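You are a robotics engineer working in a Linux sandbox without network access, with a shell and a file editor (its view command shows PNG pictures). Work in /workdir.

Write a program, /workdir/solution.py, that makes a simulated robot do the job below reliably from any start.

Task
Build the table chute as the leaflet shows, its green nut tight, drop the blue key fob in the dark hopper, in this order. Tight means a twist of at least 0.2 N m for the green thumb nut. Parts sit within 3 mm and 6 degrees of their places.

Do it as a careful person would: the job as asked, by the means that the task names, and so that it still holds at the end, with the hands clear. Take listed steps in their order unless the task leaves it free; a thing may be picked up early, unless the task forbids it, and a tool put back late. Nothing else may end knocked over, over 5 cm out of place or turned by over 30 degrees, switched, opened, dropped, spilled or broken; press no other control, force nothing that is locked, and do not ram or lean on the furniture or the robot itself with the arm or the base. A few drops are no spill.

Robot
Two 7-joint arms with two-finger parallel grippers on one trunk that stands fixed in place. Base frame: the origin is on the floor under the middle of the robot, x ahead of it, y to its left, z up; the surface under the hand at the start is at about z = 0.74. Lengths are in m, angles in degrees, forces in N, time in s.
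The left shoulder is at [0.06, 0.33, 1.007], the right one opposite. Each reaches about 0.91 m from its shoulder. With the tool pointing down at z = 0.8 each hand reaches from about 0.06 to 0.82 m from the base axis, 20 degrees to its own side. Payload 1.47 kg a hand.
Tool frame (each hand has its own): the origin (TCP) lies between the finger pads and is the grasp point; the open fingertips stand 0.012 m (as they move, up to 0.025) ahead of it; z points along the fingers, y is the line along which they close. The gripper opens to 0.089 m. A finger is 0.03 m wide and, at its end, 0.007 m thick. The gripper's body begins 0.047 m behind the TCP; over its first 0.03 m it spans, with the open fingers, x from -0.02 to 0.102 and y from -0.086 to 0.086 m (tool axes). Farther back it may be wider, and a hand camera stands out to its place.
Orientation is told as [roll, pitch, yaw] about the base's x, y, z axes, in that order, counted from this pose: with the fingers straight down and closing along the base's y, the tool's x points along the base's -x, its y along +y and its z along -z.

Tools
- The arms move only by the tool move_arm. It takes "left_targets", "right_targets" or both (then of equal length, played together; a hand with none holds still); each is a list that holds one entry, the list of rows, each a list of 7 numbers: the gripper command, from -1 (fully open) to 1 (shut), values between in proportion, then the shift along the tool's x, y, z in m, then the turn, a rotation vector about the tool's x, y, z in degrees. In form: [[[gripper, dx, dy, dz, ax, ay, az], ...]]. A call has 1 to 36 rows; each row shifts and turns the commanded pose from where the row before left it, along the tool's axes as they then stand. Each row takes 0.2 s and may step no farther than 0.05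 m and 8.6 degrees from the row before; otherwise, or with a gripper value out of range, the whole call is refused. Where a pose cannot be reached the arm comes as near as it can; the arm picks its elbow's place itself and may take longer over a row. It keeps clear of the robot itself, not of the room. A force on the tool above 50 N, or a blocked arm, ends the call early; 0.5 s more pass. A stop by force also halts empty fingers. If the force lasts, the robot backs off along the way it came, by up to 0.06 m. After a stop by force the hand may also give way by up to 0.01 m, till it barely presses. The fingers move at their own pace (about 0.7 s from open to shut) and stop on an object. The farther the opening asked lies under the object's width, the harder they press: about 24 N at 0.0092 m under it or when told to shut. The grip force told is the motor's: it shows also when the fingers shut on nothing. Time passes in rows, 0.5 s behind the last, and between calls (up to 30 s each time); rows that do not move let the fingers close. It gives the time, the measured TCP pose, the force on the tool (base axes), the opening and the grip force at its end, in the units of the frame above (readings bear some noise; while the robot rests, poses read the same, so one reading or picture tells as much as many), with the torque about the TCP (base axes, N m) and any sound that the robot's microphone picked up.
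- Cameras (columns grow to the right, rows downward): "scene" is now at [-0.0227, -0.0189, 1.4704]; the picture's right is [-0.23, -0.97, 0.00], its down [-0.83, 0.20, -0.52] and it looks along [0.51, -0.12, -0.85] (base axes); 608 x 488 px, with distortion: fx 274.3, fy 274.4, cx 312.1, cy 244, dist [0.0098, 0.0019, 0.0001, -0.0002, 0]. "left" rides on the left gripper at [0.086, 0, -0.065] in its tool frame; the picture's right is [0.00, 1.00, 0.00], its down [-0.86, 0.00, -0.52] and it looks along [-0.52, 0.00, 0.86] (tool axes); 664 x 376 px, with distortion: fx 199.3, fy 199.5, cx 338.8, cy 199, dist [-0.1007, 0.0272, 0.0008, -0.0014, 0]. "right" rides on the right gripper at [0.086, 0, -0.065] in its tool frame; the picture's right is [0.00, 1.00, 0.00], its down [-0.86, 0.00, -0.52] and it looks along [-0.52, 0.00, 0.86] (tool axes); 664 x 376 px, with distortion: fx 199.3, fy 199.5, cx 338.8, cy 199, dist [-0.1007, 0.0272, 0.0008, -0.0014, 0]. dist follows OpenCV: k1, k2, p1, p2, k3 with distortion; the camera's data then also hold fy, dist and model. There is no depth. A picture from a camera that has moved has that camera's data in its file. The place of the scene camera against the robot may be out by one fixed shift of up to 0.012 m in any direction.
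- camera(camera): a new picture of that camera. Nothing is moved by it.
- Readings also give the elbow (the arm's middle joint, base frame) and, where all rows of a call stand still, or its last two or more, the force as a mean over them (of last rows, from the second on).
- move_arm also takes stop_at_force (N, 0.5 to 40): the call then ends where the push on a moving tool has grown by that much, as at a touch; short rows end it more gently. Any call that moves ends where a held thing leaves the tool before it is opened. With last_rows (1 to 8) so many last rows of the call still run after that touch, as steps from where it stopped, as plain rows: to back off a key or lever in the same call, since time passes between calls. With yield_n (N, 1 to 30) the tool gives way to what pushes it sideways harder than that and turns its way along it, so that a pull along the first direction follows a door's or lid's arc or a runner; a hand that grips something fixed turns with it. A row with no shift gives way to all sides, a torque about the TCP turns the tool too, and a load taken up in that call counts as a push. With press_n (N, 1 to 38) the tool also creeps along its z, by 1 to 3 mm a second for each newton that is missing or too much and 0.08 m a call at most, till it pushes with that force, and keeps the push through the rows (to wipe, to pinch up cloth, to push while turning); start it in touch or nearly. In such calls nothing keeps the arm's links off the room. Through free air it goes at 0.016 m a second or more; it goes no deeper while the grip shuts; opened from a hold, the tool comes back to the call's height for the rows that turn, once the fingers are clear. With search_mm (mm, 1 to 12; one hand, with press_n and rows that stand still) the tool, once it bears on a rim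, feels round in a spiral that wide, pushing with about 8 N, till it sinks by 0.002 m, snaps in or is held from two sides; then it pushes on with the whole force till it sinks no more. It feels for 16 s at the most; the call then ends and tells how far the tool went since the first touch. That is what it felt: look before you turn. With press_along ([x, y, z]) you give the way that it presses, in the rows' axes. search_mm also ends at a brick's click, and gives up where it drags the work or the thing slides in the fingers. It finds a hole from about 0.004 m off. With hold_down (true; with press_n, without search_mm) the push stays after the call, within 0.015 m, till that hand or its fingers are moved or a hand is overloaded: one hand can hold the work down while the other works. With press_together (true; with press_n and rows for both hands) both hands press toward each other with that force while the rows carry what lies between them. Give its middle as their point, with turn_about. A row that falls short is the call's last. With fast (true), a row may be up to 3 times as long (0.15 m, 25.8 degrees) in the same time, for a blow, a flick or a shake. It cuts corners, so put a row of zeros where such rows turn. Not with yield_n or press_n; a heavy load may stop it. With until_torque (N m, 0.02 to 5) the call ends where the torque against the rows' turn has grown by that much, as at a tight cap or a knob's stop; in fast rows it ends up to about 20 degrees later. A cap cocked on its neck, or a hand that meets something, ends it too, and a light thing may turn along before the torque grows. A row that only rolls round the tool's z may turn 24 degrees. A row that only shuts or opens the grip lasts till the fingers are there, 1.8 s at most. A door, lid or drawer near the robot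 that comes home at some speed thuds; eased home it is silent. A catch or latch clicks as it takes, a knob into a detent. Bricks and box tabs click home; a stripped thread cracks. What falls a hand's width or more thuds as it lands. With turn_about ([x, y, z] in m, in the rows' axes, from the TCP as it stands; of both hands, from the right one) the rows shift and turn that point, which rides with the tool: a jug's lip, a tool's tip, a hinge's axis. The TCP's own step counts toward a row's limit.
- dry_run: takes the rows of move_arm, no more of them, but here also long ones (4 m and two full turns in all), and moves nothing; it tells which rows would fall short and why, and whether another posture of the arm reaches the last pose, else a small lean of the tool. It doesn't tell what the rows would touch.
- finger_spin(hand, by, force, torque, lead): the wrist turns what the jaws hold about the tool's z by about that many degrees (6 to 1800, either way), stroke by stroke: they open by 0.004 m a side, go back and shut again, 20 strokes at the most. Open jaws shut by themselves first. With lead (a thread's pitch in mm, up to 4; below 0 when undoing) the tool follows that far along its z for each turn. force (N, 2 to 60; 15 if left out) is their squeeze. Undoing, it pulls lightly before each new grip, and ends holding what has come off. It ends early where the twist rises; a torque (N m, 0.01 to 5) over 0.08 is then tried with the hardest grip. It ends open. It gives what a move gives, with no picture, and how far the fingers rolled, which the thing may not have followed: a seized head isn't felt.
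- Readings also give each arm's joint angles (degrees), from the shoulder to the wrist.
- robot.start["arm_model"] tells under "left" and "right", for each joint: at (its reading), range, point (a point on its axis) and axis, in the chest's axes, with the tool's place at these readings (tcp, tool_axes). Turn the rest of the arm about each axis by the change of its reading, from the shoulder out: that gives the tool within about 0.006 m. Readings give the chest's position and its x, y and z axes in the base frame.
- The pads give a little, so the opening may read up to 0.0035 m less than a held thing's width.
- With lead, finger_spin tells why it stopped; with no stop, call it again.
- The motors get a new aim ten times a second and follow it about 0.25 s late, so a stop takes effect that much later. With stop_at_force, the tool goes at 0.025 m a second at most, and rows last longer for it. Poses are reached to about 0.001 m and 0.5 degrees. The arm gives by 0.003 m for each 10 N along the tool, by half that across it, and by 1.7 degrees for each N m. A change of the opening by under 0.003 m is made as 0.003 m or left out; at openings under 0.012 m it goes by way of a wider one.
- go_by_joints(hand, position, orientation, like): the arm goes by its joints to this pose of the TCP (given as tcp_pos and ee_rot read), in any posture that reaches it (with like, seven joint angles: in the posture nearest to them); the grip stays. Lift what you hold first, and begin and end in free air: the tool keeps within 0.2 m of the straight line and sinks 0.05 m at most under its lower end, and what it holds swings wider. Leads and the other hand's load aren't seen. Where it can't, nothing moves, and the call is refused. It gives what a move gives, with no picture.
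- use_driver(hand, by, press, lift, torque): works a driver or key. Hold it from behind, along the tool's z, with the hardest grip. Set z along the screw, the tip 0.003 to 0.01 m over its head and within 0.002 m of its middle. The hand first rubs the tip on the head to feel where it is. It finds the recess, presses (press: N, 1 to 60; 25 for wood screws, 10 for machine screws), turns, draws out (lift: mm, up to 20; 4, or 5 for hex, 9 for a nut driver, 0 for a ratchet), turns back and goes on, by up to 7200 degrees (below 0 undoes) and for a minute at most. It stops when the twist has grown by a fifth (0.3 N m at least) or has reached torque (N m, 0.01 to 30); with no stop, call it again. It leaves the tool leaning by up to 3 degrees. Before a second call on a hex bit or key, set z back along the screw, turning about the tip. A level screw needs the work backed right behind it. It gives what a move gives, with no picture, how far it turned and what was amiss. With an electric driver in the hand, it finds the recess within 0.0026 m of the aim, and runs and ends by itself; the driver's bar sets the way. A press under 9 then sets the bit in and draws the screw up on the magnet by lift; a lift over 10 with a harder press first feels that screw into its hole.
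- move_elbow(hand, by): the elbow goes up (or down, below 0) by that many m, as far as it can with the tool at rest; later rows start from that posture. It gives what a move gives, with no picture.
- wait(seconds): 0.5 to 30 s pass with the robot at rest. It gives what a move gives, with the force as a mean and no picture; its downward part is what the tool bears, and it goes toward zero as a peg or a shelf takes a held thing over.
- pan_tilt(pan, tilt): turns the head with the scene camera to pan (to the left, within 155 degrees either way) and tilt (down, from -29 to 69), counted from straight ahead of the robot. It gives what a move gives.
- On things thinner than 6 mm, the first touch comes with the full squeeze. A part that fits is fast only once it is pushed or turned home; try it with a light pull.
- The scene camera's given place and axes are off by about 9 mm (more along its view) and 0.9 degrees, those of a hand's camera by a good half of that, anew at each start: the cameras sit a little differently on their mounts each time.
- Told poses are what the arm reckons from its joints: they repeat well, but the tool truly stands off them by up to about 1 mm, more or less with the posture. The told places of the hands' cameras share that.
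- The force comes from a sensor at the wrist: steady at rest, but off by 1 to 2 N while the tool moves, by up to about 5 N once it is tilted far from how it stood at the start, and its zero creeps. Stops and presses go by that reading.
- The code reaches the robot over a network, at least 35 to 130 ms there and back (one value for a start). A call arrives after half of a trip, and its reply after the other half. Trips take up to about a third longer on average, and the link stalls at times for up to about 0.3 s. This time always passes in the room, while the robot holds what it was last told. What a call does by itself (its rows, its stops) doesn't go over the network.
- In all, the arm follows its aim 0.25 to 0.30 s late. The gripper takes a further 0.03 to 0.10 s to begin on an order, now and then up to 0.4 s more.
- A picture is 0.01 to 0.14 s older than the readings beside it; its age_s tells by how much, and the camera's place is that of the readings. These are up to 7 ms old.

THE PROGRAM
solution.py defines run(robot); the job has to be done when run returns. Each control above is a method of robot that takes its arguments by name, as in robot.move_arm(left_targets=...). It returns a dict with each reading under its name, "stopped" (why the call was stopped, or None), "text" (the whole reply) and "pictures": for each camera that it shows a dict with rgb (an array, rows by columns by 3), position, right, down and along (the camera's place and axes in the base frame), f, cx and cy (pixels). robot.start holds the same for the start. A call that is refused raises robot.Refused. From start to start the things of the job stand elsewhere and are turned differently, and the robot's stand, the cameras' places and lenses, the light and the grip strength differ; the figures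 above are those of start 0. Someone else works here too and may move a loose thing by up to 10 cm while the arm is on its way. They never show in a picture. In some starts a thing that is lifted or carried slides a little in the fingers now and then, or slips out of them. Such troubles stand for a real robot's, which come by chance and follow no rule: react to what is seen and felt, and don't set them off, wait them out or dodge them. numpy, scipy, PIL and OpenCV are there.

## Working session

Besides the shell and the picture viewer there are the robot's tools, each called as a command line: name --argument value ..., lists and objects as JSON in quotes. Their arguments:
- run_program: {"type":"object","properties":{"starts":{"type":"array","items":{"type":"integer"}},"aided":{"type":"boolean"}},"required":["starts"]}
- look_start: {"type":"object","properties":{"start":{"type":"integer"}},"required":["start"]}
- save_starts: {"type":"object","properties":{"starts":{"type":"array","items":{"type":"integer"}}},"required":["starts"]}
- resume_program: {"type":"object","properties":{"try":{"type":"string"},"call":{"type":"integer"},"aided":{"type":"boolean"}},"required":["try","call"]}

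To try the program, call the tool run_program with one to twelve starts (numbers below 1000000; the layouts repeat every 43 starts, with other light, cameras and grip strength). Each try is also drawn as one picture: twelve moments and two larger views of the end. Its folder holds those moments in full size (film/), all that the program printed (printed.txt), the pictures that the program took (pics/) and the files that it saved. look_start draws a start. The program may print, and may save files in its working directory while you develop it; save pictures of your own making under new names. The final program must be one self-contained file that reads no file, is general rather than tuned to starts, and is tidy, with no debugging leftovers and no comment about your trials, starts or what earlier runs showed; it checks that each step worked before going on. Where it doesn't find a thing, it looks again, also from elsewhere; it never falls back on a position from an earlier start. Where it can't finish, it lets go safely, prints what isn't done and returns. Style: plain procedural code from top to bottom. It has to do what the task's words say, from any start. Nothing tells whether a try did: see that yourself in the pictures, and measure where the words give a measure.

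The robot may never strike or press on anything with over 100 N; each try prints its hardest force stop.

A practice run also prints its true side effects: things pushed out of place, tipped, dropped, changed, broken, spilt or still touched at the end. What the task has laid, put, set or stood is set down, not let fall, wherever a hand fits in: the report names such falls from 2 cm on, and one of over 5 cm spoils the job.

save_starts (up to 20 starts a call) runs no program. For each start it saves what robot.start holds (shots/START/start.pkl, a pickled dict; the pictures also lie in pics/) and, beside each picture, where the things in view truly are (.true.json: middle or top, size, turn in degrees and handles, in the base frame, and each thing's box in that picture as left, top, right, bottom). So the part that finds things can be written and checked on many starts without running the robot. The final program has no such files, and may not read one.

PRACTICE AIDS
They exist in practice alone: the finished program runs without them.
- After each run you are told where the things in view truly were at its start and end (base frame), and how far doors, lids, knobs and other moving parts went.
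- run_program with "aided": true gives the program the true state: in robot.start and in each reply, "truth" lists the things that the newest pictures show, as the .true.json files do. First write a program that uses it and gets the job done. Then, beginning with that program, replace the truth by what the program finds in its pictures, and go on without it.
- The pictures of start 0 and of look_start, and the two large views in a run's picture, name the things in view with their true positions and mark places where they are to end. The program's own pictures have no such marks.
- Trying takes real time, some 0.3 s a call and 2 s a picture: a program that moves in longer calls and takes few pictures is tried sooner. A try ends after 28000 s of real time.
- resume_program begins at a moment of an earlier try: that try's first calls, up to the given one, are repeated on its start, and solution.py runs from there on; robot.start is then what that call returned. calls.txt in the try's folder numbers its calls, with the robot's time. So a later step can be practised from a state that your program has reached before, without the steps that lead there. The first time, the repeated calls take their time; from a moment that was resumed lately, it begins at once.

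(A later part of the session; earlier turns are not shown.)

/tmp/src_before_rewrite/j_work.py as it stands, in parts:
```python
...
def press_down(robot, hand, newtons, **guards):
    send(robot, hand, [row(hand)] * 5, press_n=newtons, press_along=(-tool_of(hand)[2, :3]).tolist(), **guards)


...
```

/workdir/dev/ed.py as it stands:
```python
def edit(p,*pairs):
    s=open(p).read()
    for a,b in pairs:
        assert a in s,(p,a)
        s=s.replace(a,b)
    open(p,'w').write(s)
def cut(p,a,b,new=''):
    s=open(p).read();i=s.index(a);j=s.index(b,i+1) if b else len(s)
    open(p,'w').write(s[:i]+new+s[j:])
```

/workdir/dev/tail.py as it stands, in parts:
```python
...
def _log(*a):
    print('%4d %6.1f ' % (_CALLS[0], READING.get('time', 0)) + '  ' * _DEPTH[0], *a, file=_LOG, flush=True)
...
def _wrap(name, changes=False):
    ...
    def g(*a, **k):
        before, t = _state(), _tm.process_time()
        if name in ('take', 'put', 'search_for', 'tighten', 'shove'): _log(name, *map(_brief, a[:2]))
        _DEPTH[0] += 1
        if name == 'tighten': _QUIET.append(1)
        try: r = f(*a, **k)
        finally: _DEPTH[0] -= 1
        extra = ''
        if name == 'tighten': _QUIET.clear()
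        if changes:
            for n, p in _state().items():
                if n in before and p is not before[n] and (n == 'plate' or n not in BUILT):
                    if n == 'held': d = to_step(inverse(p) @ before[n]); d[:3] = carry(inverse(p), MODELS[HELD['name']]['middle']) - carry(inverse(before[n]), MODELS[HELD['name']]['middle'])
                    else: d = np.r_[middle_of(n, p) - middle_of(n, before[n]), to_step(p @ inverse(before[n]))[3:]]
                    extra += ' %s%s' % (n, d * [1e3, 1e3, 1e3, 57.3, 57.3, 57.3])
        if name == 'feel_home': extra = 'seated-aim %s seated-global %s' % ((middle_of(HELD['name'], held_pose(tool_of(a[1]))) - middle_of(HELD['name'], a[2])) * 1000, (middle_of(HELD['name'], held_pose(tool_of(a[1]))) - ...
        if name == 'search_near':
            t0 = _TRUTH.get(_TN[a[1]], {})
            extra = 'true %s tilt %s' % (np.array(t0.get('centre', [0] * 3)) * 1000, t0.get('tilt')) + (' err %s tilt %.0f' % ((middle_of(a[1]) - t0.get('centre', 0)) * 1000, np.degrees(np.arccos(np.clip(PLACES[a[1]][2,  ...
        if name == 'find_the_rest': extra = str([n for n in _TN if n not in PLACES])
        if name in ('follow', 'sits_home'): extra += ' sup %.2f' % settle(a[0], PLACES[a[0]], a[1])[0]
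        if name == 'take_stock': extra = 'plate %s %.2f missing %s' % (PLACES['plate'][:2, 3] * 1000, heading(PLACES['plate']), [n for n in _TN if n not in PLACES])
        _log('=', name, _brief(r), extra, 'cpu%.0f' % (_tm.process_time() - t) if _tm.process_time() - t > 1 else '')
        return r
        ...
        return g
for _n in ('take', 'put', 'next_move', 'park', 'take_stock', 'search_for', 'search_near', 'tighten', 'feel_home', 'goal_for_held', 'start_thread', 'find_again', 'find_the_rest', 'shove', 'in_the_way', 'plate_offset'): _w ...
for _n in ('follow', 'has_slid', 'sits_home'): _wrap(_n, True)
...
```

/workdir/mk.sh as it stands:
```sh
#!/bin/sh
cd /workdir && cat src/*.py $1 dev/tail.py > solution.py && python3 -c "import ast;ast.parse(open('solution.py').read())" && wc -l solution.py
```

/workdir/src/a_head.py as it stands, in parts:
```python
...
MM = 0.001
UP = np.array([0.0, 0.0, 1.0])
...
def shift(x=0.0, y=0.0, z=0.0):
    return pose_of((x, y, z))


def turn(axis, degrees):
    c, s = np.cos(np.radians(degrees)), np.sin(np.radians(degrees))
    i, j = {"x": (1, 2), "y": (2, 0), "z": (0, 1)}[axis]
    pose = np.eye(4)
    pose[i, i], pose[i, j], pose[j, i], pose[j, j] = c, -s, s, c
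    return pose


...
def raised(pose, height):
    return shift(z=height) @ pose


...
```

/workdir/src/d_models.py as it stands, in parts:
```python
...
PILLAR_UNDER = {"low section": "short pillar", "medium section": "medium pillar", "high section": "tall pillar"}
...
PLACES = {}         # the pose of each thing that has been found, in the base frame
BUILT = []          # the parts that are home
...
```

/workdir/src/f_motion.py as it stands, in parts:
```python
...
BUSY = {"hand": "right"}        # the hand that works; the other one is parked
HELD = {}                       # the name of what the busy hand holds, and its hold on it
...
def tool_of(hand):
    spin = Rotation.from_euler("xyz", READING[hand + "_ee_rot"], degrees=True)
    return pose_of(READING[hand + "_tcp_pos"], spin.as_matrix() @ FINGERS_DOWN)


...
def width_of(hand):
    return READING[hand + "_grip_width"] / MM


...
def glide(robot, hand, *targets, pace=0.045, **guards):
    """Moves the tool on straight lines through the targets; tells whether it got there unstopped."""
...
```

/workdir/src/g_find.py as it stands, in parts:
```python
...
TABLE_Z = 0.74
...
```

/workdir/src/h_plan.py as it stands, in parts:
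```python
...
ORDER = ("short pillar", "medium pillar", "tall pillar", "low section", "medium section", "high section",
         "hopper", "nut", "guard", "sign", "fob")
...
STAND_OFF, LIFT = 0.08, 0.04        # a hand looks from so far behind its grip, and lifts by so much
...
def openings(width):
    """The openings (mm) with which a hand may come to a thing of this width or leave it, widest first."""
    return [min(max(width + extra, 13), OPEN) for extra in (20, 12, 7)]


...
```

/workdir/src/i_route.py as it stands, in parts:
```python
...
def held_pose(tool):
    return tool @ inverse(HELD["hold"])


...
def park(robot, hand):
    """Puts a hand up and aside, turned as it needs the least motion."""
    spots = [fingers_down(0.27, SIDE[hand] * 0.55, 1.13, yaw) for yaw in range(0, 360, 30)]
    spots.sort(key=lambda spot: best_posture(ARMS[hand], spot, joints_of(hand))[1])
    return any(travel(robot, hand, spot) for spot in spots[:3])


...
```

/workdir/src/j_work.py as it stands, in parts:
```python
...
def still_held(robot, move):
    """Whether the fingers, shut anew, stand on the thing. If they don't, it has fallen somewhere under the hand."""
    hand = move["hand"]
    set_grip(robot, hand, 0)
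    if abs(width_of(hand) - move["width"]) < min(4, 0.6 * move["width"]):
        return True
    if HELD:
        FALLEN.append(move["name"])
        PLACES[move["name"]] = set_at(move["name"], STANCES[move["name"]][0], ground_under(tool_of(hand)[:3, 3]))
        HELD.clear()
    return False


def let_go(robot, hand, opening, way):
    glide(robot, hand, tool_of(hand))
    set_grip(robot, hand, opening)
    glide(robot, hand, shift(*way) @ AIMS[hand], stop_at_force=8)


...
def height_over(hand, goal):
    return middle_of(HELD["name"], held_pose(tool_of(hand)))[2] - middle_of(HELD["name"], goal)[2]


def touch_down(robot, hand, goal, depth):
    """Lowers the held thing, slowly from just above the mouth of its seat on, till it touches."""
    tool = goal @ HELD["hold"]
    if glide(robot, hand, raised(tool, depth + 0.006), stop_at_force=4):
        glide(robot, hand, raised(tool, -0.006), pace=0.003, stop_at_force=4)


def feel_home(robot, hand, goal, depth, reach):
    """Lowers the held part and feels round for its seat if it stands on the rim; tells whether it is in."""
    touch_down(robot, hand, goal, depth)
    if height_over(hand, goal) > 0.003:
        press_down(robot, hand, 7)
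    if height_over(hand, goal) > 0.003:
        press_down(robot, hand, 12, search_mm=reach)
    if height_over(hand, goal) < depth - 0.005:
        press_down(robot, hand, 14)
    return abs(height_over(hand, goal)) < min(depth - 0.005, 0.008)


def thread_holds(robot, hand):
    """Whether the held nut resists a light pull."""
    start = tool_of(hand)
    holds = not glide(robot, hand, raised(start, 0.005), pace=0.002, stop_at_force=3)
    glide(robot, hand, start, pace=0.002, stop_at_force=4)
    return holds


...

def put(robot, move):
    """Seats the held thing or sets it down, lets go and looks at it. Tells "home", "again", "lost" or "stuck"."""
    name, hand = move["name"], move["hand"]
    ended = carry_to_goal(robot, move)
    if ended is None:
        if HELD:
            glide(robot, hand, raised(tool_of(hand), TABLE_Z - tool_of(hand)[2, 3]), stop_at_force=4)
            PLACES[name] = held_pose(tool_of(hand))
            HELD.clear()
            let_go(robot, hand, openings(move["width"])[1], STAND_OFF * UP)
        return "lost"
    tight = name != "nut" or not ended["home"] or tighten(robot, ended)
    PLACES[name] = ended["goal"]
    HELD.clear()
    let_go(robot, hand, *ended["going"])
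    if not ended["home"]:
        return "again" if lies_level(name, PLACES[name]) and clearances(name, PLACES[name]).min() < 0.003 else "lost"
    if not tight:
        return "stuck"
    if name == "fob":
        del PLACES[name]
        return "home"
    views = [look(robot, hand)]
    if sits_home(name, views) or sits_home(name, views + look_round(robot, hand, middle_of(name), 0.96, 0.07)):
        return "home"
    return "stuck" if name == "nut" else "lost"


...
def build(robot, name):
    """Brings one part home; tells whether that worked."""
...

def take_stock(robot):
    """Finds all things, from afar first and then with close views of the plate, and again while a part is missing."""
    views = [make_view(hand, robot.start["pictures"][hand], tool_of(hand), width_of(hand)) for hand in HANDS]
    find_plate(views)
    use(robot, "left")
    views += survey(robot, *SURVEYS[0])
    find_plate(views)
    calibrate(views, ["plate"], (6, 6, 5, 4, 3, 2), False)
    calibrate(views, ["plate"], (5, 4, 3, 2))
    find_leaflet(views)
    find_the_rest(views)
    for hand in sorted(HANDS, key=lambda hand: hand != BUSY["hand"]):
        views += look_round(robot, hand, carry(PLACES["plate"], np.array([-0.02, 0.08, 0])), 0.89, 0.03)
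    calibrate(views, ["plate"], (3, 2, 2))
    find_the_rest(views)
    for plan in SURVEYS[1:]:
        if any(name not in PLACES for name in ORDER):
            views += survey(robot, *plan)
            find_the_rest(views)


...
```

```bash
cd /workdir; python3 - <<'E'
import sys; sys.path.insert(0,'dev')
from ed import *
p='src/j_work.py'
cut(p,'def feel_home(','def thread_holds(','''def tap_round(robot, hand, goal, reach):
    """Sets the held part down on spots ever farther round its aim till it sinks. A loose pillar would go along with a rub."""
    rim = height_over(hand, goal)
    for k in range(1, 25):
        tool = shift(*0.13 * reach * MM * k ** 0.5 * turn("z", 137.5 * k)[:3, 0]) @ goal @ HELD["hold"]
        glide(robot, hand, raised(tool_of(hand), 0.003), raised(tool, rim + 0.003))
        glide(robot, hand, raised(tool, -0.006), pace=0.003, stop_at_force=5)
        if height_over(hand, goal) < rim - 0.004:
            break


def feel_home(robot, hand, goal, depth, reach):
    """Lowers the held part and feels round for its seat if it stands on the rim; tells whether it is in."""
    touch_down(robot, hand, goal, depth)
    if height_over(hand, goal) > 0.003:
        press_down(robot, hand, 7)
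    if HELD["name"] in PILLAR_UNDER and height_over(hand, goal) > depth - 0.005:
        tap_round(robot, hand, goal, reach)
    elif height_over(hand, goal) > 0.003:
        press_down(robot, hand, 12, search_mm=reach)
    if height_over(hand, goal) < depth - 0.005:
        press_down(robot, hand, 14)
    return abs(height_over(hand, goal)) < min(depth - 0.005, 0.008)


''')
edit(p,('''def put(robot, move):''','''def set_down(robot, hand):
    """Lowers whatever the hand still holds onto what lies under it, and lets go."""
    if HELD:
        glide(robot, hand, raised(tool_of(hand), TABLE_Z - tool_of(hand)[2, 3]), stop_at_force=4)
        PLACES[HELD["name"]] = held_pose(tool_of(hand))
        HELD.clear()
        let_go(robot, hand, openings(width_of(hand))[1], STAND_OFF * UP)


def put(robot, move):'''),
('''        if HELD:
            glide(robot, hand, raised(tool_of(hand), TABLE_Z - tool_of(hand)[2, 3]), stop_at_force=4)
            PLACES[name] = held_pose(tool_of(hand))
            HELD.clear()
            let_go(robot, hand, openings(move["width"])[1], STAND_OFF * UP)
        return "lost"''','''        set_down(robot, hand)
        return "lost"'''))
cut(p,'''    take_stock(robot)
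    for name in ORDER:''',None,'''    try:
        take_stock(robot)
        for name in ORDER:
            if not build(robot, name):
                break
            BUILT.append(name)
    except Exception as error:
        print("Stopped by an error:", repr(error))
        set_down(robot, BUSY["hand"])
    if len(BUILT) < len(ORDER):
        print("Not done:", ", ".join(ORDER[len(BUILT):]))
    park(robot, BUSY["hand"])
''')
edit('dev/tail.py',("'in_the_way', 'plate_offset')","'in_the_way', 'plate_offset', 'tap_round')"),
("        try: r = f(*a, **k)\n","        try: r = f(*a, **k)\n        except Exception: _log(_tb.format_exc()); raise\n"))
E
./mk.sh; tail -25 src/j_work.py; cat dev/env.py
```

```text
2205 solution.py
    calibrate(views, ["plate"], (3, 2, 2))
    find_the_rest(views)
    for plan in SURVEYS[1:]:
        if any(name not in PLACES for name in ORDER):
            views += survey(robot, *plan)
            find_the_rest(views)


def run(robot):
    note(robot.start)
    for hand in HANDS:
        ARMS[hand], AIMS[hand] = arm_geometry(robot.start, hand), tool_of(hand)
        GRIPS[hand], MOUNTS[hand] = OPEN, np.eye(4)
    try:
        take_stock(robot)
        for name in ORDER:
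            if not build(robot, name):
                break
            BUILT.append(name)
    except Exception as error:
        print("Stopped by an error:", repr(error))
        set_down(robot, BUSY["hand"])
    if len(BUILT) < len(ORDER):
        print("Not done:", ", ".join(ORDER[len(BUILT):]))
    park(robot, BUSY["hand"])
import sys,os,pickle,time,glob,json
os.environ.setdefault('OMP_NUM_THREADS','1');os.environ.setdefault('OPENBLAS_NUM_THREADS','1')
sys.path.insert(0,'/workdir/dev')
for _f in sorted(glob.glob('/workdir/src/*.py')): exec(compile(open(_f).read(),_f,'exec'))
from mont import mont
np.set_printoptions(precision=3,suppress=True,linewidth=170)
cv2.setNumThreads(1)
def truth(s):
    D={}
    for f in glob.glob(f'/workdir/shots/{s%43}/pics/*.true.json'):
        for t in json.load(open(f))['things']: D[t['name']+('T' if 'top' in t else '')]=t
    return D
def overlay(v,items,z=1.0,c=None,size=None,flip=True,g=0.7):
    H,W=v['image'].shape[:2];size=size or (int(W*z),int(H*z));c=(W/2,H/2) if c is None else c;s=-z if flip else z
    A=np.array([[s,0,size[0]/2-s*c[0]],[0,s,size[1]/2-s*c[1]]])
    im=cv2.warpAffine((255*(np.clip(v['image'][:,:,::-1],0,255)/255.)**g).astype(np.uint8),A,size,flags=cv2.INTER_CUBIC)
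    for it in items:
        m,T=it[:2];_,px,_,_=visible_edges(v,m,T,*it[2:])
        for q in px: cv2.circle(im,tuple(int(x*16) for x in A@np.r_[q,1]),10,(0,0,255),-1,cv2.LINE_AA,4)
    return im
import multiprocessing as mp
plates=pickle.load(open('dev/plates.pkl','rb'))
def load(s,cal=False):
    MOUNTS.update({h:np.eye(4) for h in HANDS});PLACES.clear()
    V=[make_view(*l) for l in pickle.load(open(f'data/survey_{s}.pkl','rb'))]
    if cal:
        M,T=pickle.load(open(f'data/cal_{s}.pkl','rb'));MOUNTS.update(M);PLACES['plate']=T
    return V
SS=sorted(int(f.split('_')[1][:-4]) for f in glob.glob('data/survey_*'))
TN={"short pillar":"short pillar","medium pillar":"medium pillar","tall pillar":"tall pillar","low section":"low slide section","medium section":"medium slide section","high section":"high-walled slide section","hopper":"dark hopper","nut":"green thumb nut","guard":"orange dish guard","sign":"green sign","fob":"blue key fob","dish":"clear dish","print board":"print board","pillar board":"pillar board","leaflet":"chute leaflet"}
def err(s,n,T):
    t=truth(s).get(TN.get(n))
    if t is None: return '?'
    return '%s %d'%(','.join(map(str,((carry(T,MODELS[n]['middle'])-t['centre'])*1000).round().astype(int))),(heading(T)-t['yaw']+180)%360-180)
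def pmap(f,L):
    with mp.Pool(2) as P:
        for o in P.imap(f,L): print(o,flush=True)
def true_scene(s):
    "PLACES from the truth files, else from the survey"
    st=pickle.load(open(f'shots/{s}/start.pkl','rb'))
    for h in HANDS: ARMS[h]=arm_geometry(st,h);GRIPS[h]=OPEN
    note(st);PLACES.clear()
    if os.path.exists(f'data/pl_{s}.pkl'): PLACES.update(pickle.load(open(f'data/pl_{s}.pkl','rb')))
    else: return False
    return True
def desc(m,pose):
    if m is None: return 'NONE'
    if 'way' in m: return 'SHOVE %s c%.1f'%(m['name'],m['cost'])
    a,b=pose@m['hold'],m['goal']@m['hold']
    return '%s c%.1f w%.0f tilt %.0f/%.0f cam %.0f/%.0f open %.0f/%.0f'%(m['hand'][0],m['cost'],m['width'],tilt_of(a),tilt_of(b),heading(a),heading(b),m['coming'][0],m['going'][0])+('' if m.get('home',1) else ' TABLE %s'%m['goal'][:3,3].round(2))
def shots(run):
    "the logged looks of a run, by call number"
    d=glob.glob(f'runs/{run}*')[0] if not os.path.isdir(str(run)) else run
    F=sorted((f for f in glob.glob(d+'/pics/*.png') if not os.path.basename(f).startswith('000_') and 'scene' not in f),key=lambda f:int(os.path.basename(f).split('_')[0]))
    L=pickle.load(open(d+'/shots.pkl','rb'));F=F[len(F)-len(L):]
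    return {s['call']:dict(s,file=f) for s,f in zip(L,F)}
def restore(s):
    PLACES.clear();PLACES.update(s['places']);MOUNTS.update(s['mounts']);HELD.clear();HELD.update(s['held']);BUILT[:]=s['built'];READING.update(s['reading'])
    rgb=cv2.imread(s['file'])[:,:,::-1]
    return make_view(s['hand'],dict(s['pic'],rgb=rgb),s['tool'],s['width'])
def grid(ims,n,path='view/a.png'):
    while len(ims)%n: ims.append(ims[0]*0)
    cv2.imwrite(path,np.vstack([np.hstack(ims[k:k+n]) for k in range(0,len(ims),n)]))
```

run_program --starts '[55,56,57,58,59,60,61,62,63,64,65,66]' --aided true

```text
start 55: the program ran to its end; ended at 874 s after 482 calls; force stops 0; side effects: none; picture: runs/022_start55/film.png
truly, at the start (base frame, m): short pillar middle [0.462, 0.064, 0.773], turned -98.0 degrees; low slide section middle [0.638, 0.195, 0.774], turned -121.0 degrees; medium pillar middle [0.768, 0.224, 0.797], turned -92.0 degrees; medium slide section middle [0.584, 0.331, 0.777], turned -73.0 degrees; tall pillar middle [0.77, 0.284, 0.818], turned -92.0 degrees; high-walled slide section middle [0.506, -0.088, 0.781], turned 179.0 degrees; dark hopper middle [0.635, -0.322, 0.762], turned -83.0 degrees; green sign middle [0.496, -0.349, 0.763], turned -88.0 degrees; orange dish guard middle [0.703, -0.512, 0.745], turned -128.0 degrees; green thumb nut middle [0.523, -0.494, 0.747], turned 125.0 degrees; blue key fob middle [0.49, -0.206, 0.755], turned -88.0 degrees; dark hopper top [0.607, -0.326, 0.754], turned -83.0 degrees; print board middle [0.493, -0.281, 0.751], turned -88.0 degrees; clear dish middle [0.64, -0.166, 0.772], turned -90.0 degrees
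truly, at the end (base frame, m): short pillar middle [0.64, -0.071, 0.781], turned 0.0 degrees; low slide section middle [0.641, -0.078, 0.834], turned -90.0 degrees; medium pillar middle [0.64, -0.004, 0.799], turned -90.0 degrees; medium slide section middle [0.64, -0.011, 0.873], turned -90.0 degrees; tall pillar middle [0.64, 0.063, 0.82], turned -90.0 degrees; high-walled slide section middle [0.64, 0.058, 0.92], turned -90.0 degrees; dark hopper middle [0.669, 0.063, 0.984], turned -90.0 degrees; green sign middle [0.592, -0.003, 0.765], turned 90.0 degrees; orange dish guard middle [0.64, -0.245, 0.793], turned 180.0 degrees; green thumb nut middle [0.722, 0.062, 0.983], turned -52.0 degrees; blue key fob middle [0.638, -0.185, 0.762], turned 159.0 degrees; dark hopper top [0.64, 0.063, 0.976], turned -90.0 degrees

start 56: the program ran to its end; ended at 850 s after 405 calls; force stops 0; side effects: none; picture: runs/022_start56/film.png
truly, at the start (base frame, m): short pillar middle [0.426, 0.363, 0.773], turned -82.0 degrees; low slide section middle [0.468, 0.154, 0.774], turned -51.0 degrees; medium pillar middle [0.613, 0.34, 0.797], turned -76.0 degrees; medium slide section middle [0.325, 0.212, 0.777], turned -87.0 degrees; tall pillar middle [0.599, 0.398, 0.818], turned -76.0 degrees; high-walled slide section middle [0.696, 0.082, 0.781], turned 48.0 degrees; dark hopper middle [0.529, -0.31, 0.762], turned -70.0 degrees; green sign middle [0.348, -0.438, 0.763], turned -89.0 degrees; orange dish guard middle [0.453, -0.437, 0.745], turned 73.0 degrees; green thumb nut middle [0.594, -0.464, 0.747], turned 167.0 degrees; blue key fob middle [0.344, -0.295, 0.755], turned -89.0 degrees; dark hopper top [0.502, -0.32, 0.754], turned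 -70.0 degrees; clear dish middle [0.362, -0.021, 0.769], turned 40.0 degrees
truly, at the end (base frame, m): short pillar middle [0.49, -0.071, 0.781], turned 180.0 degrees; low slide section middle [0.49, -0.078, 0.834], turned -90.0 degrees; medium pillar middle [0.49, -0.004, 0.799], turned -90.0 degrees; medium slide section middle [0.49, -0.011, 0.873], turned -90.0 degrees; tall pillar middle [0.49, 0.063, 0.82], turned 90.0 degrees; high-walled slide section middle [0.49, 0.058, 0.92], turned -90.0 degrees; dark hopper middle [0.518, 0.062, 0.984], turned -90.0 degrees; green sign middle [0.442, -0.004, 0.765], turned 90.0 degrees; orange dish guard middle [0.49, -0.246, 0.793], turned -180.0 degrees; green thumb nut middle [0.572, 0.062, 0.983], turned -102.0 degrees; blue key fob middle [0.481, -0.203, 0.751], turned -105.0 degrees; dark hopper top [0.49, 0.062, 0.976], turned -90.0 degrees; print board middle [0.346, -0.369, 0.751], turned -89.0 degrees

start 57: the program ran to its end; ended at 1067 s after 509 calls; force stops 0; side effects: none; picture: runs/022_start57/film.png
truly, at the start (base frame, m): short pillar middle [0.905, 0.316, 0.773], turned -125.0 degrees; low slide section middle [0.683, 0.239, 0.774], turned -92.0 degrees; medium pillar middle [0.699, 0.425, 0.797], turned -103.0 degrees; medium slide section middle [0.498, 0.413, 0.777], turned -74.0 degrees; tall pillar middle [0.712, 0.483, 0.818], turned -103.0 degrees; high-walled slide section middle [0.512, 0.268, 0.781], turned -44.0 degrees; dark hopper middle [0.646, -0.295, 0.762], turned -11.0 degrees; green sign middle [0.469, -0.248, 0.763], turned -97.0 degrees; orange dish guard middle [0.771, -0.275, 0.745], turned -143.0 degrees; green thumb nut middle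 [0.686, -0.443, 0.747], turned -28.0 degrees; blue key fob middle [0.487, -0.106, 0.755], turned -97.0 degrees; dark hopper top [0.64, -0.323, 0.754], turned -11.0 degrees
truly, at the end (base frame, m): low slide section middle [0.641, 0.022, 0.834], turned -90.0 degrees; medium pillar middle [0.64, 0.096, 0.799], turned -90.0 degrees; medium slide section middle [0.64, 0.089, 0.873], turned -90.0 degrees; tall pillar middle [0.64, 0.163, 0.82], turned 180.0 degrees; high-walled slide section middle [0.64, 0.158, 0.92], turned -90.0 degrees; dark hopper middle [0.668, 0.162, 0.984], turned -90.0 degrees; green sign middle [0.592, 0.096, 0.765], turned 90.0 degrees; orange dish guard middle [0.64, -0.146, 0.793], turned -180.0 degrees; green thumb nut middle [0.722, 0.162, 0.983], turned 45.0 degrees; blue key fob middle [0.64, -0.099, 0.775], turned -136.0 degrees; dark hopper top [0.64, 0.162, 0.976], turned -90.0 degrees

start 58: the program ran to its end; ended at 1069 s after 522 calls; force stops 0; side effects: none; picture: runs/022_start58/film.png
truly, at the start (base frame, m): short pillar middle [0.511, -0.079, 0.781], turned 168.0 degrees; low slide section middle [0.516, 0.137, 0.774], turned -93.0 degrees; medium pillar middle [0.614, 0.147, 0.797], turned -81.0 degrees; medium slide section middle [0.443, 0.245, 0.777], turned -80.0 degrees; tall pillar middle [0.604, 0.206, 0.818], turned -81.0 degrees; high-walled slide section middle [0.422, 0.098, 0.781], turned 66.0 degrees; dark hopper middle [0.546, -0.444, 0.762], turned 101.0 degrees; green sign middle [0.384, -0.445, 0.763], turned -90.0 degrees; orange dish guard middle [0.457, -0.57, 0.745], turned -33.0 degrees; green thumb nut middle [0.637, -0.539, 0.747], turned -145.0 degrees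; blue key fob middle [0.385, -0.302, 0.755], turned -90.0 degrees; dark hopper top [0.574, -0.439, 0.754], turned 101.0 degrees; clear dish middle [0.395, -0.126, 0.769], turned -6.0 degrees; print board middle [0.385, -0.377, 0.751], turned -90.0 degrees; pillar board middle [0.614, 0.147, 0.751], turned -81.0 degrees
truly, at the end (base frame, m): low slide section middle [0.541, -0.178, 0.834], turned -90.0 degrees; medium pillar middle [0.54, -0.104, 0.799], turned -90.0 degrees; medium slide section middle [0.54, -0.111, 0.873], turned -90.0 degrees; tall pillar middle [0.54, -0.037, 0.82], turned -180.0 degrees; high-walled slide section middle [0.54, -0.042, 0.92], turned -90.0 degrees; dark hopper middle [0.568, -0.037, 0.984], turned -90.0 degrees; green sign middle [0.492, -0.104, 0.765], turned 89.0 degrees; orange dish guard middle [0.54, -0.346, 0.793], turned -180.0 degrees; green thumb nut middle [0.622, -0.038, 0.983], turned -97.0 degrees; blue key fob middle [0.69, -0.384, 0.743], turned -151.0 degrees; dark hopper top [0.54, -0.037, 0.976], turned -90.0 degrees; print board middle [0.384, -0.376, 0.751], turned -90.0 degrees

start 59: the program ran to its end; ended at 806 s after 386 calls; force stops 0; side effects: none; picture: runs/022_start59/film.png
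truly, at the start (base frame, m): short pillar middle [0.5, 0.165, 0.773], turned -114.0 degrees; low slide section middle [0.433, 0.172, 0.774], turned -78.0 degrees; medium pillar middle [0.54, 0.313, 0.797], turned -85.0 degrees; medium slide section middle [0.448, 0.318, 0.777], turned -95.0 degrees; tall pillar middle [0.536, 0.373, 0.818], turned -85.0 degrees; high-walled slide section middle [0.586, 0.129, 0.781], turned -115.0 degrees; dark hopper middle [0.443, -0.391, 0.762], turned -7.0 degrees; green sign middle [0.307, -0.33, 0.763], turned -87.0 degrees; orange dish guard middle [0.588, -0.467, 0.745], turned 90.0 degrees; green thumb nut middle [0.349, -0.459, 0.747], turned -92.0 degrees; blue key fob middle [0.299, -0.188, 0.755], turned -87.0 degrees; dark hopper top [0.439, -0.419, 0.754], turned -7.0 degrees; print board middle [0.303, -0.263, 0.751], turned -87.0 degrees; chute leaflet middle [0.659, -0.159, 0.873], turned -78.0 degrees; clear dish middle [0.297, -0.029, 0.769], turned 45.0 degrees
truly, at the end (base frame, m): short pillar middle [0.44, -0.071, 0.781], turned 90.0 degrees; low slide section middle [0.44, -0.077, 0.834], turned -90.0 degrees; medium pillar middle [0.44, -0.004, 0.799], turned -90.0 degrees; medium slide section middle [0.44, -0.01, 0.873], turned -90.0 degrees; tall pillar middle [0.44, 0.063, 0.82], turned 90.0 degrees; high-walled slide section middle [0.44, 0.058, 0.92], turned -90.0 degrees; dark hopper middle [0.469, 0.063, 0.984], turned -90.0 degrees; green sign middle [0.392, -0.004, 0.765], turned 90.0 degrees; orange dish guard middle [0.44, -0.246, 0.793], turned 180.0 degrees; green thumb nut middle [0.522, 0.062, 0.983], turned 121.0 degrees; blue key fob middle [0.441, -0.198, 0.757], turned -92.0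 degrees; dark hopper top [0.44, 0.063, 0.976], turned -90.0 degrees

start 60: the program ran to its end; ended at 851 s after 452 calls; force stops 0; side effects: none; picture: runs/022_start60/film.png
truly, at the start (base frame, m): short pillar middle [0.414, 0.143, 0.773], turned 35.0 degrees; low slide section middle [0.51, 0.157, 0.774], turned -67.0 degrees; medium pillar middle [0.676, 0.289, 0.797], turned -103.0 degrees; medium slide section middle [0.54, 0.355, 0.777], turned -59.0 degrees; tall pillar middle [0.689, 0.347, 0.818], turned -103.0 degrees; high-walled slide section middle [0.418, 0.322, 0.781], turned -134.0 degrees; dark hopper middle [0.667, -0.396, 0.762], turned 67.0 degrees; green sign middle [0.419, -0.427, 0.763], turned -92.0 degrees; orange dish guard middle [0.651, -0.19, 0.752], turned -125.0 degrees; green thumb nut middle [0.51, -0.434, 0.747], turned 67.0 degrees; blue key fob middle [0.424, -0.284, 0.755], turned -92.0 degrees; dark hopper top [0.693, -0.407, 0.754], turned 67.0 degrees; clear dish middle [0.442, -0.024, 0.768], turned 123.0 degrees; print board middle [0.421, -0.359, 0.751], turned -92.0 degrees
truly, at the end (base frame, m): low slide section middle [0.591, -0.078, 0.834], turned -90.0 degrees; medium pillar middle [0.59, -0.004, 0.799], turned -90.0 degrees; medium slide section middle [0.59, -0.011, 0.873], turned -90.0 degrees; tall pillar middle [0.59, 0.063, 0.82], turned 90.0 degrees; high-walled slide section middle [0.59, 0.058, 0.92], turned -90.0 degrees; dark hopper middle [0.619, 0.062, 0.984], turned -90.0 degrees; green sign middle [0.542, -0.004, 0.765], turned 90.0 degrees; orange dish guard middle [0.59, -0.244, 0.793], turned -180.0 degrees; green thumb nut middle [0.672, 0.062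, 0.983], turned -122.0 degrees; blue key fob middle [0.596, -0.186, 0.751], turned -106.0 degrees; dark hopper top [0.59, 0.063, 0.976], turned -90.0 degrees

start 61: the program ran to its end; ended at 750 s after 379 calls; force stops 0; side effects: none; picture: runs/022_start61/film.png
truly, at the start (base frame, m): short pillar middle [0.585, -0.064, 0.773], turned 126.0 degrees; low slide section middle [0.5, 0.131, 0.774], turned -91.0 degrees; medium pillar middle [0.625, 0.35, 0.797], turned -100.0 degrees; medium slide section middle [0.474, 0.356, 0.777], turned -107.0 degrees; tall pillar middle [0.635, 0.409, 0.818], turned -100.0 degrees; high-walled slide section middle [0.363, 0.214, 0.781], turned -122.0 degrees; dark hopper middle [0.556, -0.343, 0.762], turned -105.0 degrees; green sign middle [0.334, -0.358, 0.763], turned -95.0 degrees; orange dish guard middle [0.568, -0.479, 0.745], turned -134.0 degrees; green thumb nut middle [0.391, -0.451, 0.747], turned 23.0 degrees; blue key fob middle [0.346, -0.215, 0.755], turned -95.0 degrees; dark hopper top [0.529, -0.336, 0.754], turned -105.0 degrees; clear dish middle [0.327, 0.046, 0.764], turned -89.0 degrees
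truly, at the end (base frame, m): low slide section middle [0.49, -0.078, 0.834], turned -90.0 degrees; medium pillar middle [0.49, -0.004, 0.799], turned -90.0 degrees; medium slide section middle [0.49, -0.011, 0.873], turned -90.0 degrees; tall pillar middle [0.49, 0.063, 0.82], turned 90.0 degrees; high-walled slide section middle [0.49, 0.058, 0.92], turned -90.0 degrees; dark hopper middle [0.519, 0.062, 0.984], turned -90.0 degrees; green sign middle [0.442, -0.004, 0.765], turned 90.0 degrees; orange dish guard middle [0.49, -0.244, 0.793], turned -180.0 degrees; green thumb nut middle [0.572, 0.062, 0.983], turned 130.0 degrees; blue key fob middle [0.505, -0.198, 0.751], turned -160.0 degrees; dark hopper top [0.49, 0.062, 0.976], turned -90.0 degrees

start 62: the program ran to its end; ended at 837 s after 472 calls; force stops 0; side effects: none; picture: runs/022_start62/film.png
truly, at the start (base frame, m): short pillar middle [0.688, 0.132, 0.773], turned -53.0 degrees; low slide section middle [0.558, 0.16, 0.774], turned -79.0 degrees; medium pillar middle [0.715, 0.297, 0.797], turned -75.0 degrees; medium slide section middle [0.593, 0.296, 0.777], turned -99.0 degrees; tall pillar middle [0.7, 0.355, 0.818], turned -75.0 degrees; high-walled slide section middle [0.467, 0.234, 0.781], turned -71.0 degrees; dark hopper middle [0.733, -0.347, 0.762], turned -125.0 degrees; green sign middle [0.483, -0.433, 0.763], turned -86.0 degrees; orange dish guard middle [0.578, -0.372, 0.745], turned 33.0 degrees; green thumb nut middle [0.519, -0.19, 0.747], turned 157.0 degrees; blue key fob middle [0.472, -0.29, 0.755], turned -86.0 degrees; dark hopper top [0.71, -0.331, 0.754], turned -125.0 degrees
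truly, at the end (base frame, m): short pillar middle [0.64, -0.071, 0.781], turned 90.0 degrees; low slide section middle [0.641, -0.078, 0.834], turned -90.0 degrees; medium pillar middle [0.64, -0.004, 0.799], turned -90.0 degrees; medium slide section middle [0.641, -0.011, 0.873], turned -90.0 degrees; tall pillar middle [0.64, 0.063, 0.82], turned 90.0 degrees; high-walled slide section middle [0.64, 0.058, 0.92], turned -90.0 degrees; dark hopper middle [0.669, 0.062, 0.984], turned -90.0 degrees; green sign middle [0.592, -0.003, 0.765], turned 90.0 degrees; orange dish guard middle [0.641, -0.246, 0.793], turned 179.0 degrees; green thumb nut middle [0.722, 0.062, 0.983], turned 172.0 degrees; blue key fob middle [0.638, -0.206, 0.756], turned -109.0 degrees; dark hopper top [0.64, 0.062, 0.976], turned -90.0 degrees

start 63: the program ran to its end; ended at 947 s after 503 calls; force stops 0; side effects: none; picture: runs/022_start63/film.png
truly, at the start (base frame, m): short pillar middle [0.516, 0.167, 0.773], turned -28.0 degrees; low slide section middle [0.598, 0.155, 0.774], turned -99.0 degrees; medium pillar middle [0.736, 0.323, 0.797], turned -66.0 degrees; medium slide section middle [0.599, 0.315, 0.777], turned -59.0 degrees; tall pillar middle [0.712, 0.378, 0.818], turned -66.0 degrees; high-walled slide section middle [0.438, -0.056, 0.781], turned 7.0 degrees; dark hopper middle [0.633, -0.358, 0.762], turned 80.0 degrees; green sign middle [0.459, -0.4, 0.763], turned -88.0 degrees; orange dish guard middle [0.404, -0.234, 0.748], turned 0.0 degrees; green thumb nut middle [0.742, -0.369, 0.747], turned -71.0 degrees; blue key fob middle [0.453, -0.257, 0.755], turned -88.0 degrees; dark hopper top [0.661, -0.363, 0.754],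 turned 80.0 degrees; print board middle [0.456, -0.332, 0.751], turned -88.0 degrees; clear dish middle [0.59, -0.166, 0.772], turned -90.0 degrees
truly, at the end (base frame, m): low slide section middle [0.59, -0.078, 0.834], turned -91.0 degrees; medium pillar middle [0.59, -0.004, 0.799], turned -90.0 degrees; medium slide section middle [0.59, -0.01, 0.873], turned -90.0 degrees; tall pillar middle [0.59, 0.063, 0.82], turned 90.0 degrees; high-walled slide section middle [0.59, 0.059, 0.92], turned -90.0 degrees; dark hopper middle [0.619, 0.062, 0.984], turned -91.0 degrees; green sign middle [0.542, -0.003, 0.765], turned 90.0 degrees; orange dish guard middle [0.591, -0.246, 0.793], turned 180.0 degrees; green thumb nut middle [0.672, 0.062, 0.983], turned -18.0 degrees; blue key fob middle [0.614, -0.139, 0.756], turned 40.0 degrees; dark hopper top [0.59, 0.063, 0.976], turned -91.0 degrees

start 64: the program ran to its end; ended at 1011 s after 527 calls; force stops 0; side effects: none; picture: runs/022_start64/film.png
truly, at the start (base frame, m): short pillar middle [0.675, 0.265, 0.773], turned 166.0 degrees; low slide section middle [0.518, 0.174, 0.774], turned -99.0 degrees; medium pillar middle [0.731, 0.396, 0.797], turned -74.0 degrees; medium slide section middle [0.608, 0.342, 0.777], turned -71.0 degrees; tall pillar middle [0.714, 0.453, 0.818], turned -74.0 degrees; high-walled slide section middle [0.506, 0.316, 0.781], turned 134.0 degrees; dark hopper middle [0.75, -0.261, 0.762], turned -81.0 degrees; green sign middle [0.509, -0.392, 0.763], turned -91.0 degrees; orange dish guard middle [0.656, -0.446, 0.745], turned 3.0 degrees; green thumb nut middle [0.751, -0.118, 0.747], turned 38.0 degrees; blue key fob middle [0.512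, -0.249, 0.755], turned -91.0 degrees; dark hopper top [0.722, -0.266, 0.754], turned -81.0 degrees; print board middle [0.51, -0.324, 0.751], turned -91.0 degrees
truly, at the end (base frame, m): short pillar middle [0.64, -0.021, 0.781], turned 90.0 degrees; low slide section middle [0.641, -0.028, 0.834], turned -90.0 degrees; medium pillar middle [0.64, 0.046, 0.799], turned -90.0 degrees; medium slide section middle [0.64, 0.04, 0.873], turned -90.0 degrees; tall pillar middle [0.64, 0.113, 0.82], turned 90.0 degrees; high-walled slide section middle [0.64, 0.109, 0.92], turned -90.0 degrees; dark hopper middle [0.668, 0.113, 0.984], turned -90.0 degrees; green sign middle [0.592, 0.047, 0.765], turned 90.0 degrees; orange dish guard middle [0.64, -0.194, 0.793], turned -180.0 degrees; green thumb nut middle [0.722, 0.112, 0.983], turned -19.0 degrees; blue key fob middle [0.646, -0.155, 0.762], turned 33.0 degrees; dark hopper top [0.64, 0.113, 0.976], turned -90.0 degrees

start 65: the program ran to its end; ended at 958 s after 457 calls; force stops 0; side effects: none; picture: runs/022_start65/film.png
truly, at the start (base frame, m): short pillar middle [0.502, 0.217, 0.773], turned -127.0 degrees; low slide section middle [0.526, 0.128, 0.774], turned -92.0 degrees; medium pillar middle [0.656, 0.192, 0.797], turned -67.0 degrees; medium slide section middle [0.412, 0.126, 0.777], turned -85.0 degrees; tall pillar middle [0.633, 0.248, 0.818], turned -67.0 degrees; high-walled slide section middle [0.422, 0.242, 0.781], turned -178.0 degrees; dark hopper middle [0.585, -0.409, 0.762], turned 90.0 degrees; green sign middle [0.373, -0.416, 0.763], turned -104.0 degrees; orange dish guard middle [0.313, -0.106, 0.737], turned -92.0 degrees; green thumb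 nut middle [0.523, -0.582, 0.747], turned 100.0 degrees; blue key fob middle [0.406, -0.277, 0.755], turned -104.0 degrees; dark hopper top [0.613, -0.409, 0.754], turned 90.0 degrees; clear dish middle [0.54, -0.216, 0.772], turned -90.0 degrees; print board middle [0.389, -0.35, 0.751], turned -104.0 degrees
truly, at the end (base frame, m): low slide section middle [0.541, -0.128, 0.834], turned -90.0 degrees; medium pillar middle [0.54, -0.054, 0.799], turned -90.0 degrees; medium slide section middle [0.54, -0.061, 0.873], turned -90.0 degrees; tall pillar middle [0.54, 0.013, 0.82], turned 0.0 degrees; high-walled slide section middle [0.54, 0.008, 0.92], turned -90.0 degrees; dark hopper middle [0.569, 0.012, 0.984], turned -90.0 degrees; green sign middle [0.492, -0.053, 0.765], turned 90.0 degrees; orange dish guard middle [0.54, -0.294, 0.793], turned -180.0 degrees; green thumb nut middle [0.622, 0.012, 0.983], turned 158.0 degrees; blue key fob middle [0.53, -0.235, 0.756], turned 39.0 degrees; dark hopper top [0.54, 0.012, 0.976], turned -90.0 degrees

start 66: the program ran to its end; ended at 955 s after 453 calls; force stops 0; side effects: none; picture: runs/022_start66/film.png
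truly, at the start (base frame, m): short pillar middle [0.721, -0.03, 0.773], turned 48.0 degrees; low slide section middle [0.384, 0.177, 0.774], turned -61.0 degrees; medium pillar middle [0.734, 0.313, 0.797], turned -98.0 degrees; medium slide section middle [0.575, 0.287, 0.777], turned -94.0 degrees; tall pillar middle [0.742, 0.373, 0.818], turned -98.0 degrees; high-walled slide section middle [0.397, -0.078, 0.781], turned 70.0 degrees; dark hopper middle [0.627, -0.358, 0.762], turned -97.0 degrees; green sign middle [0.435, -0.447, 0.763], turned -75.0 degrees; orange dish guard middle [0.592, -0.005, 0.753], turned 4.0 degrees; green thumb nut middle [0.613, -0.448, 0.747], turned -143.0 degrees; blue key fob middle [0.398, -0.309, 0.755], turned -75.0 degrees; dark hopper top [0.599, -0.355, 0.754], turned -97.0 degrees
truly, at the end (base frame, m): short pillar middle [0.54, -0.071, 0.781], turned 90.0 degrees; low slide section middle [0.541, -0.078, 0.834], turned -90.0 degrees; medium pillar middle [0.54, -0.004, 0.799], turned -90.0 degrees; medium slide section middle [0.54, -0.011, 0.873], turned -90.0 degrees; tall pillar middle [0.54, 0.063, 0.82], turned -180.0 degrees; high-walled slide section middle [0.54, 0.058, 0.92], turned -90.0 degrees; dark hopper middle [0.569, 0.063, 0.984], turned -90.0 degrees; green sign middle [0.492, -0.003, 0.765], turned 90.0 degrees; orange dish guard middle [0.54, -0.244, 0.793], turned -180.0 degrees; green thumb nut middle [0.622, 0.062, 0.983], turned -76.0 degrees; blue key fob middle [0.564, -0.135, 0.756], turned -98.0 degrees; dark hopper top [0.54, 0.063, 0.976], turned -90.0 degrees; print board middle [0.417, -0.381, 0.751], turned -75.0 degrees
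```

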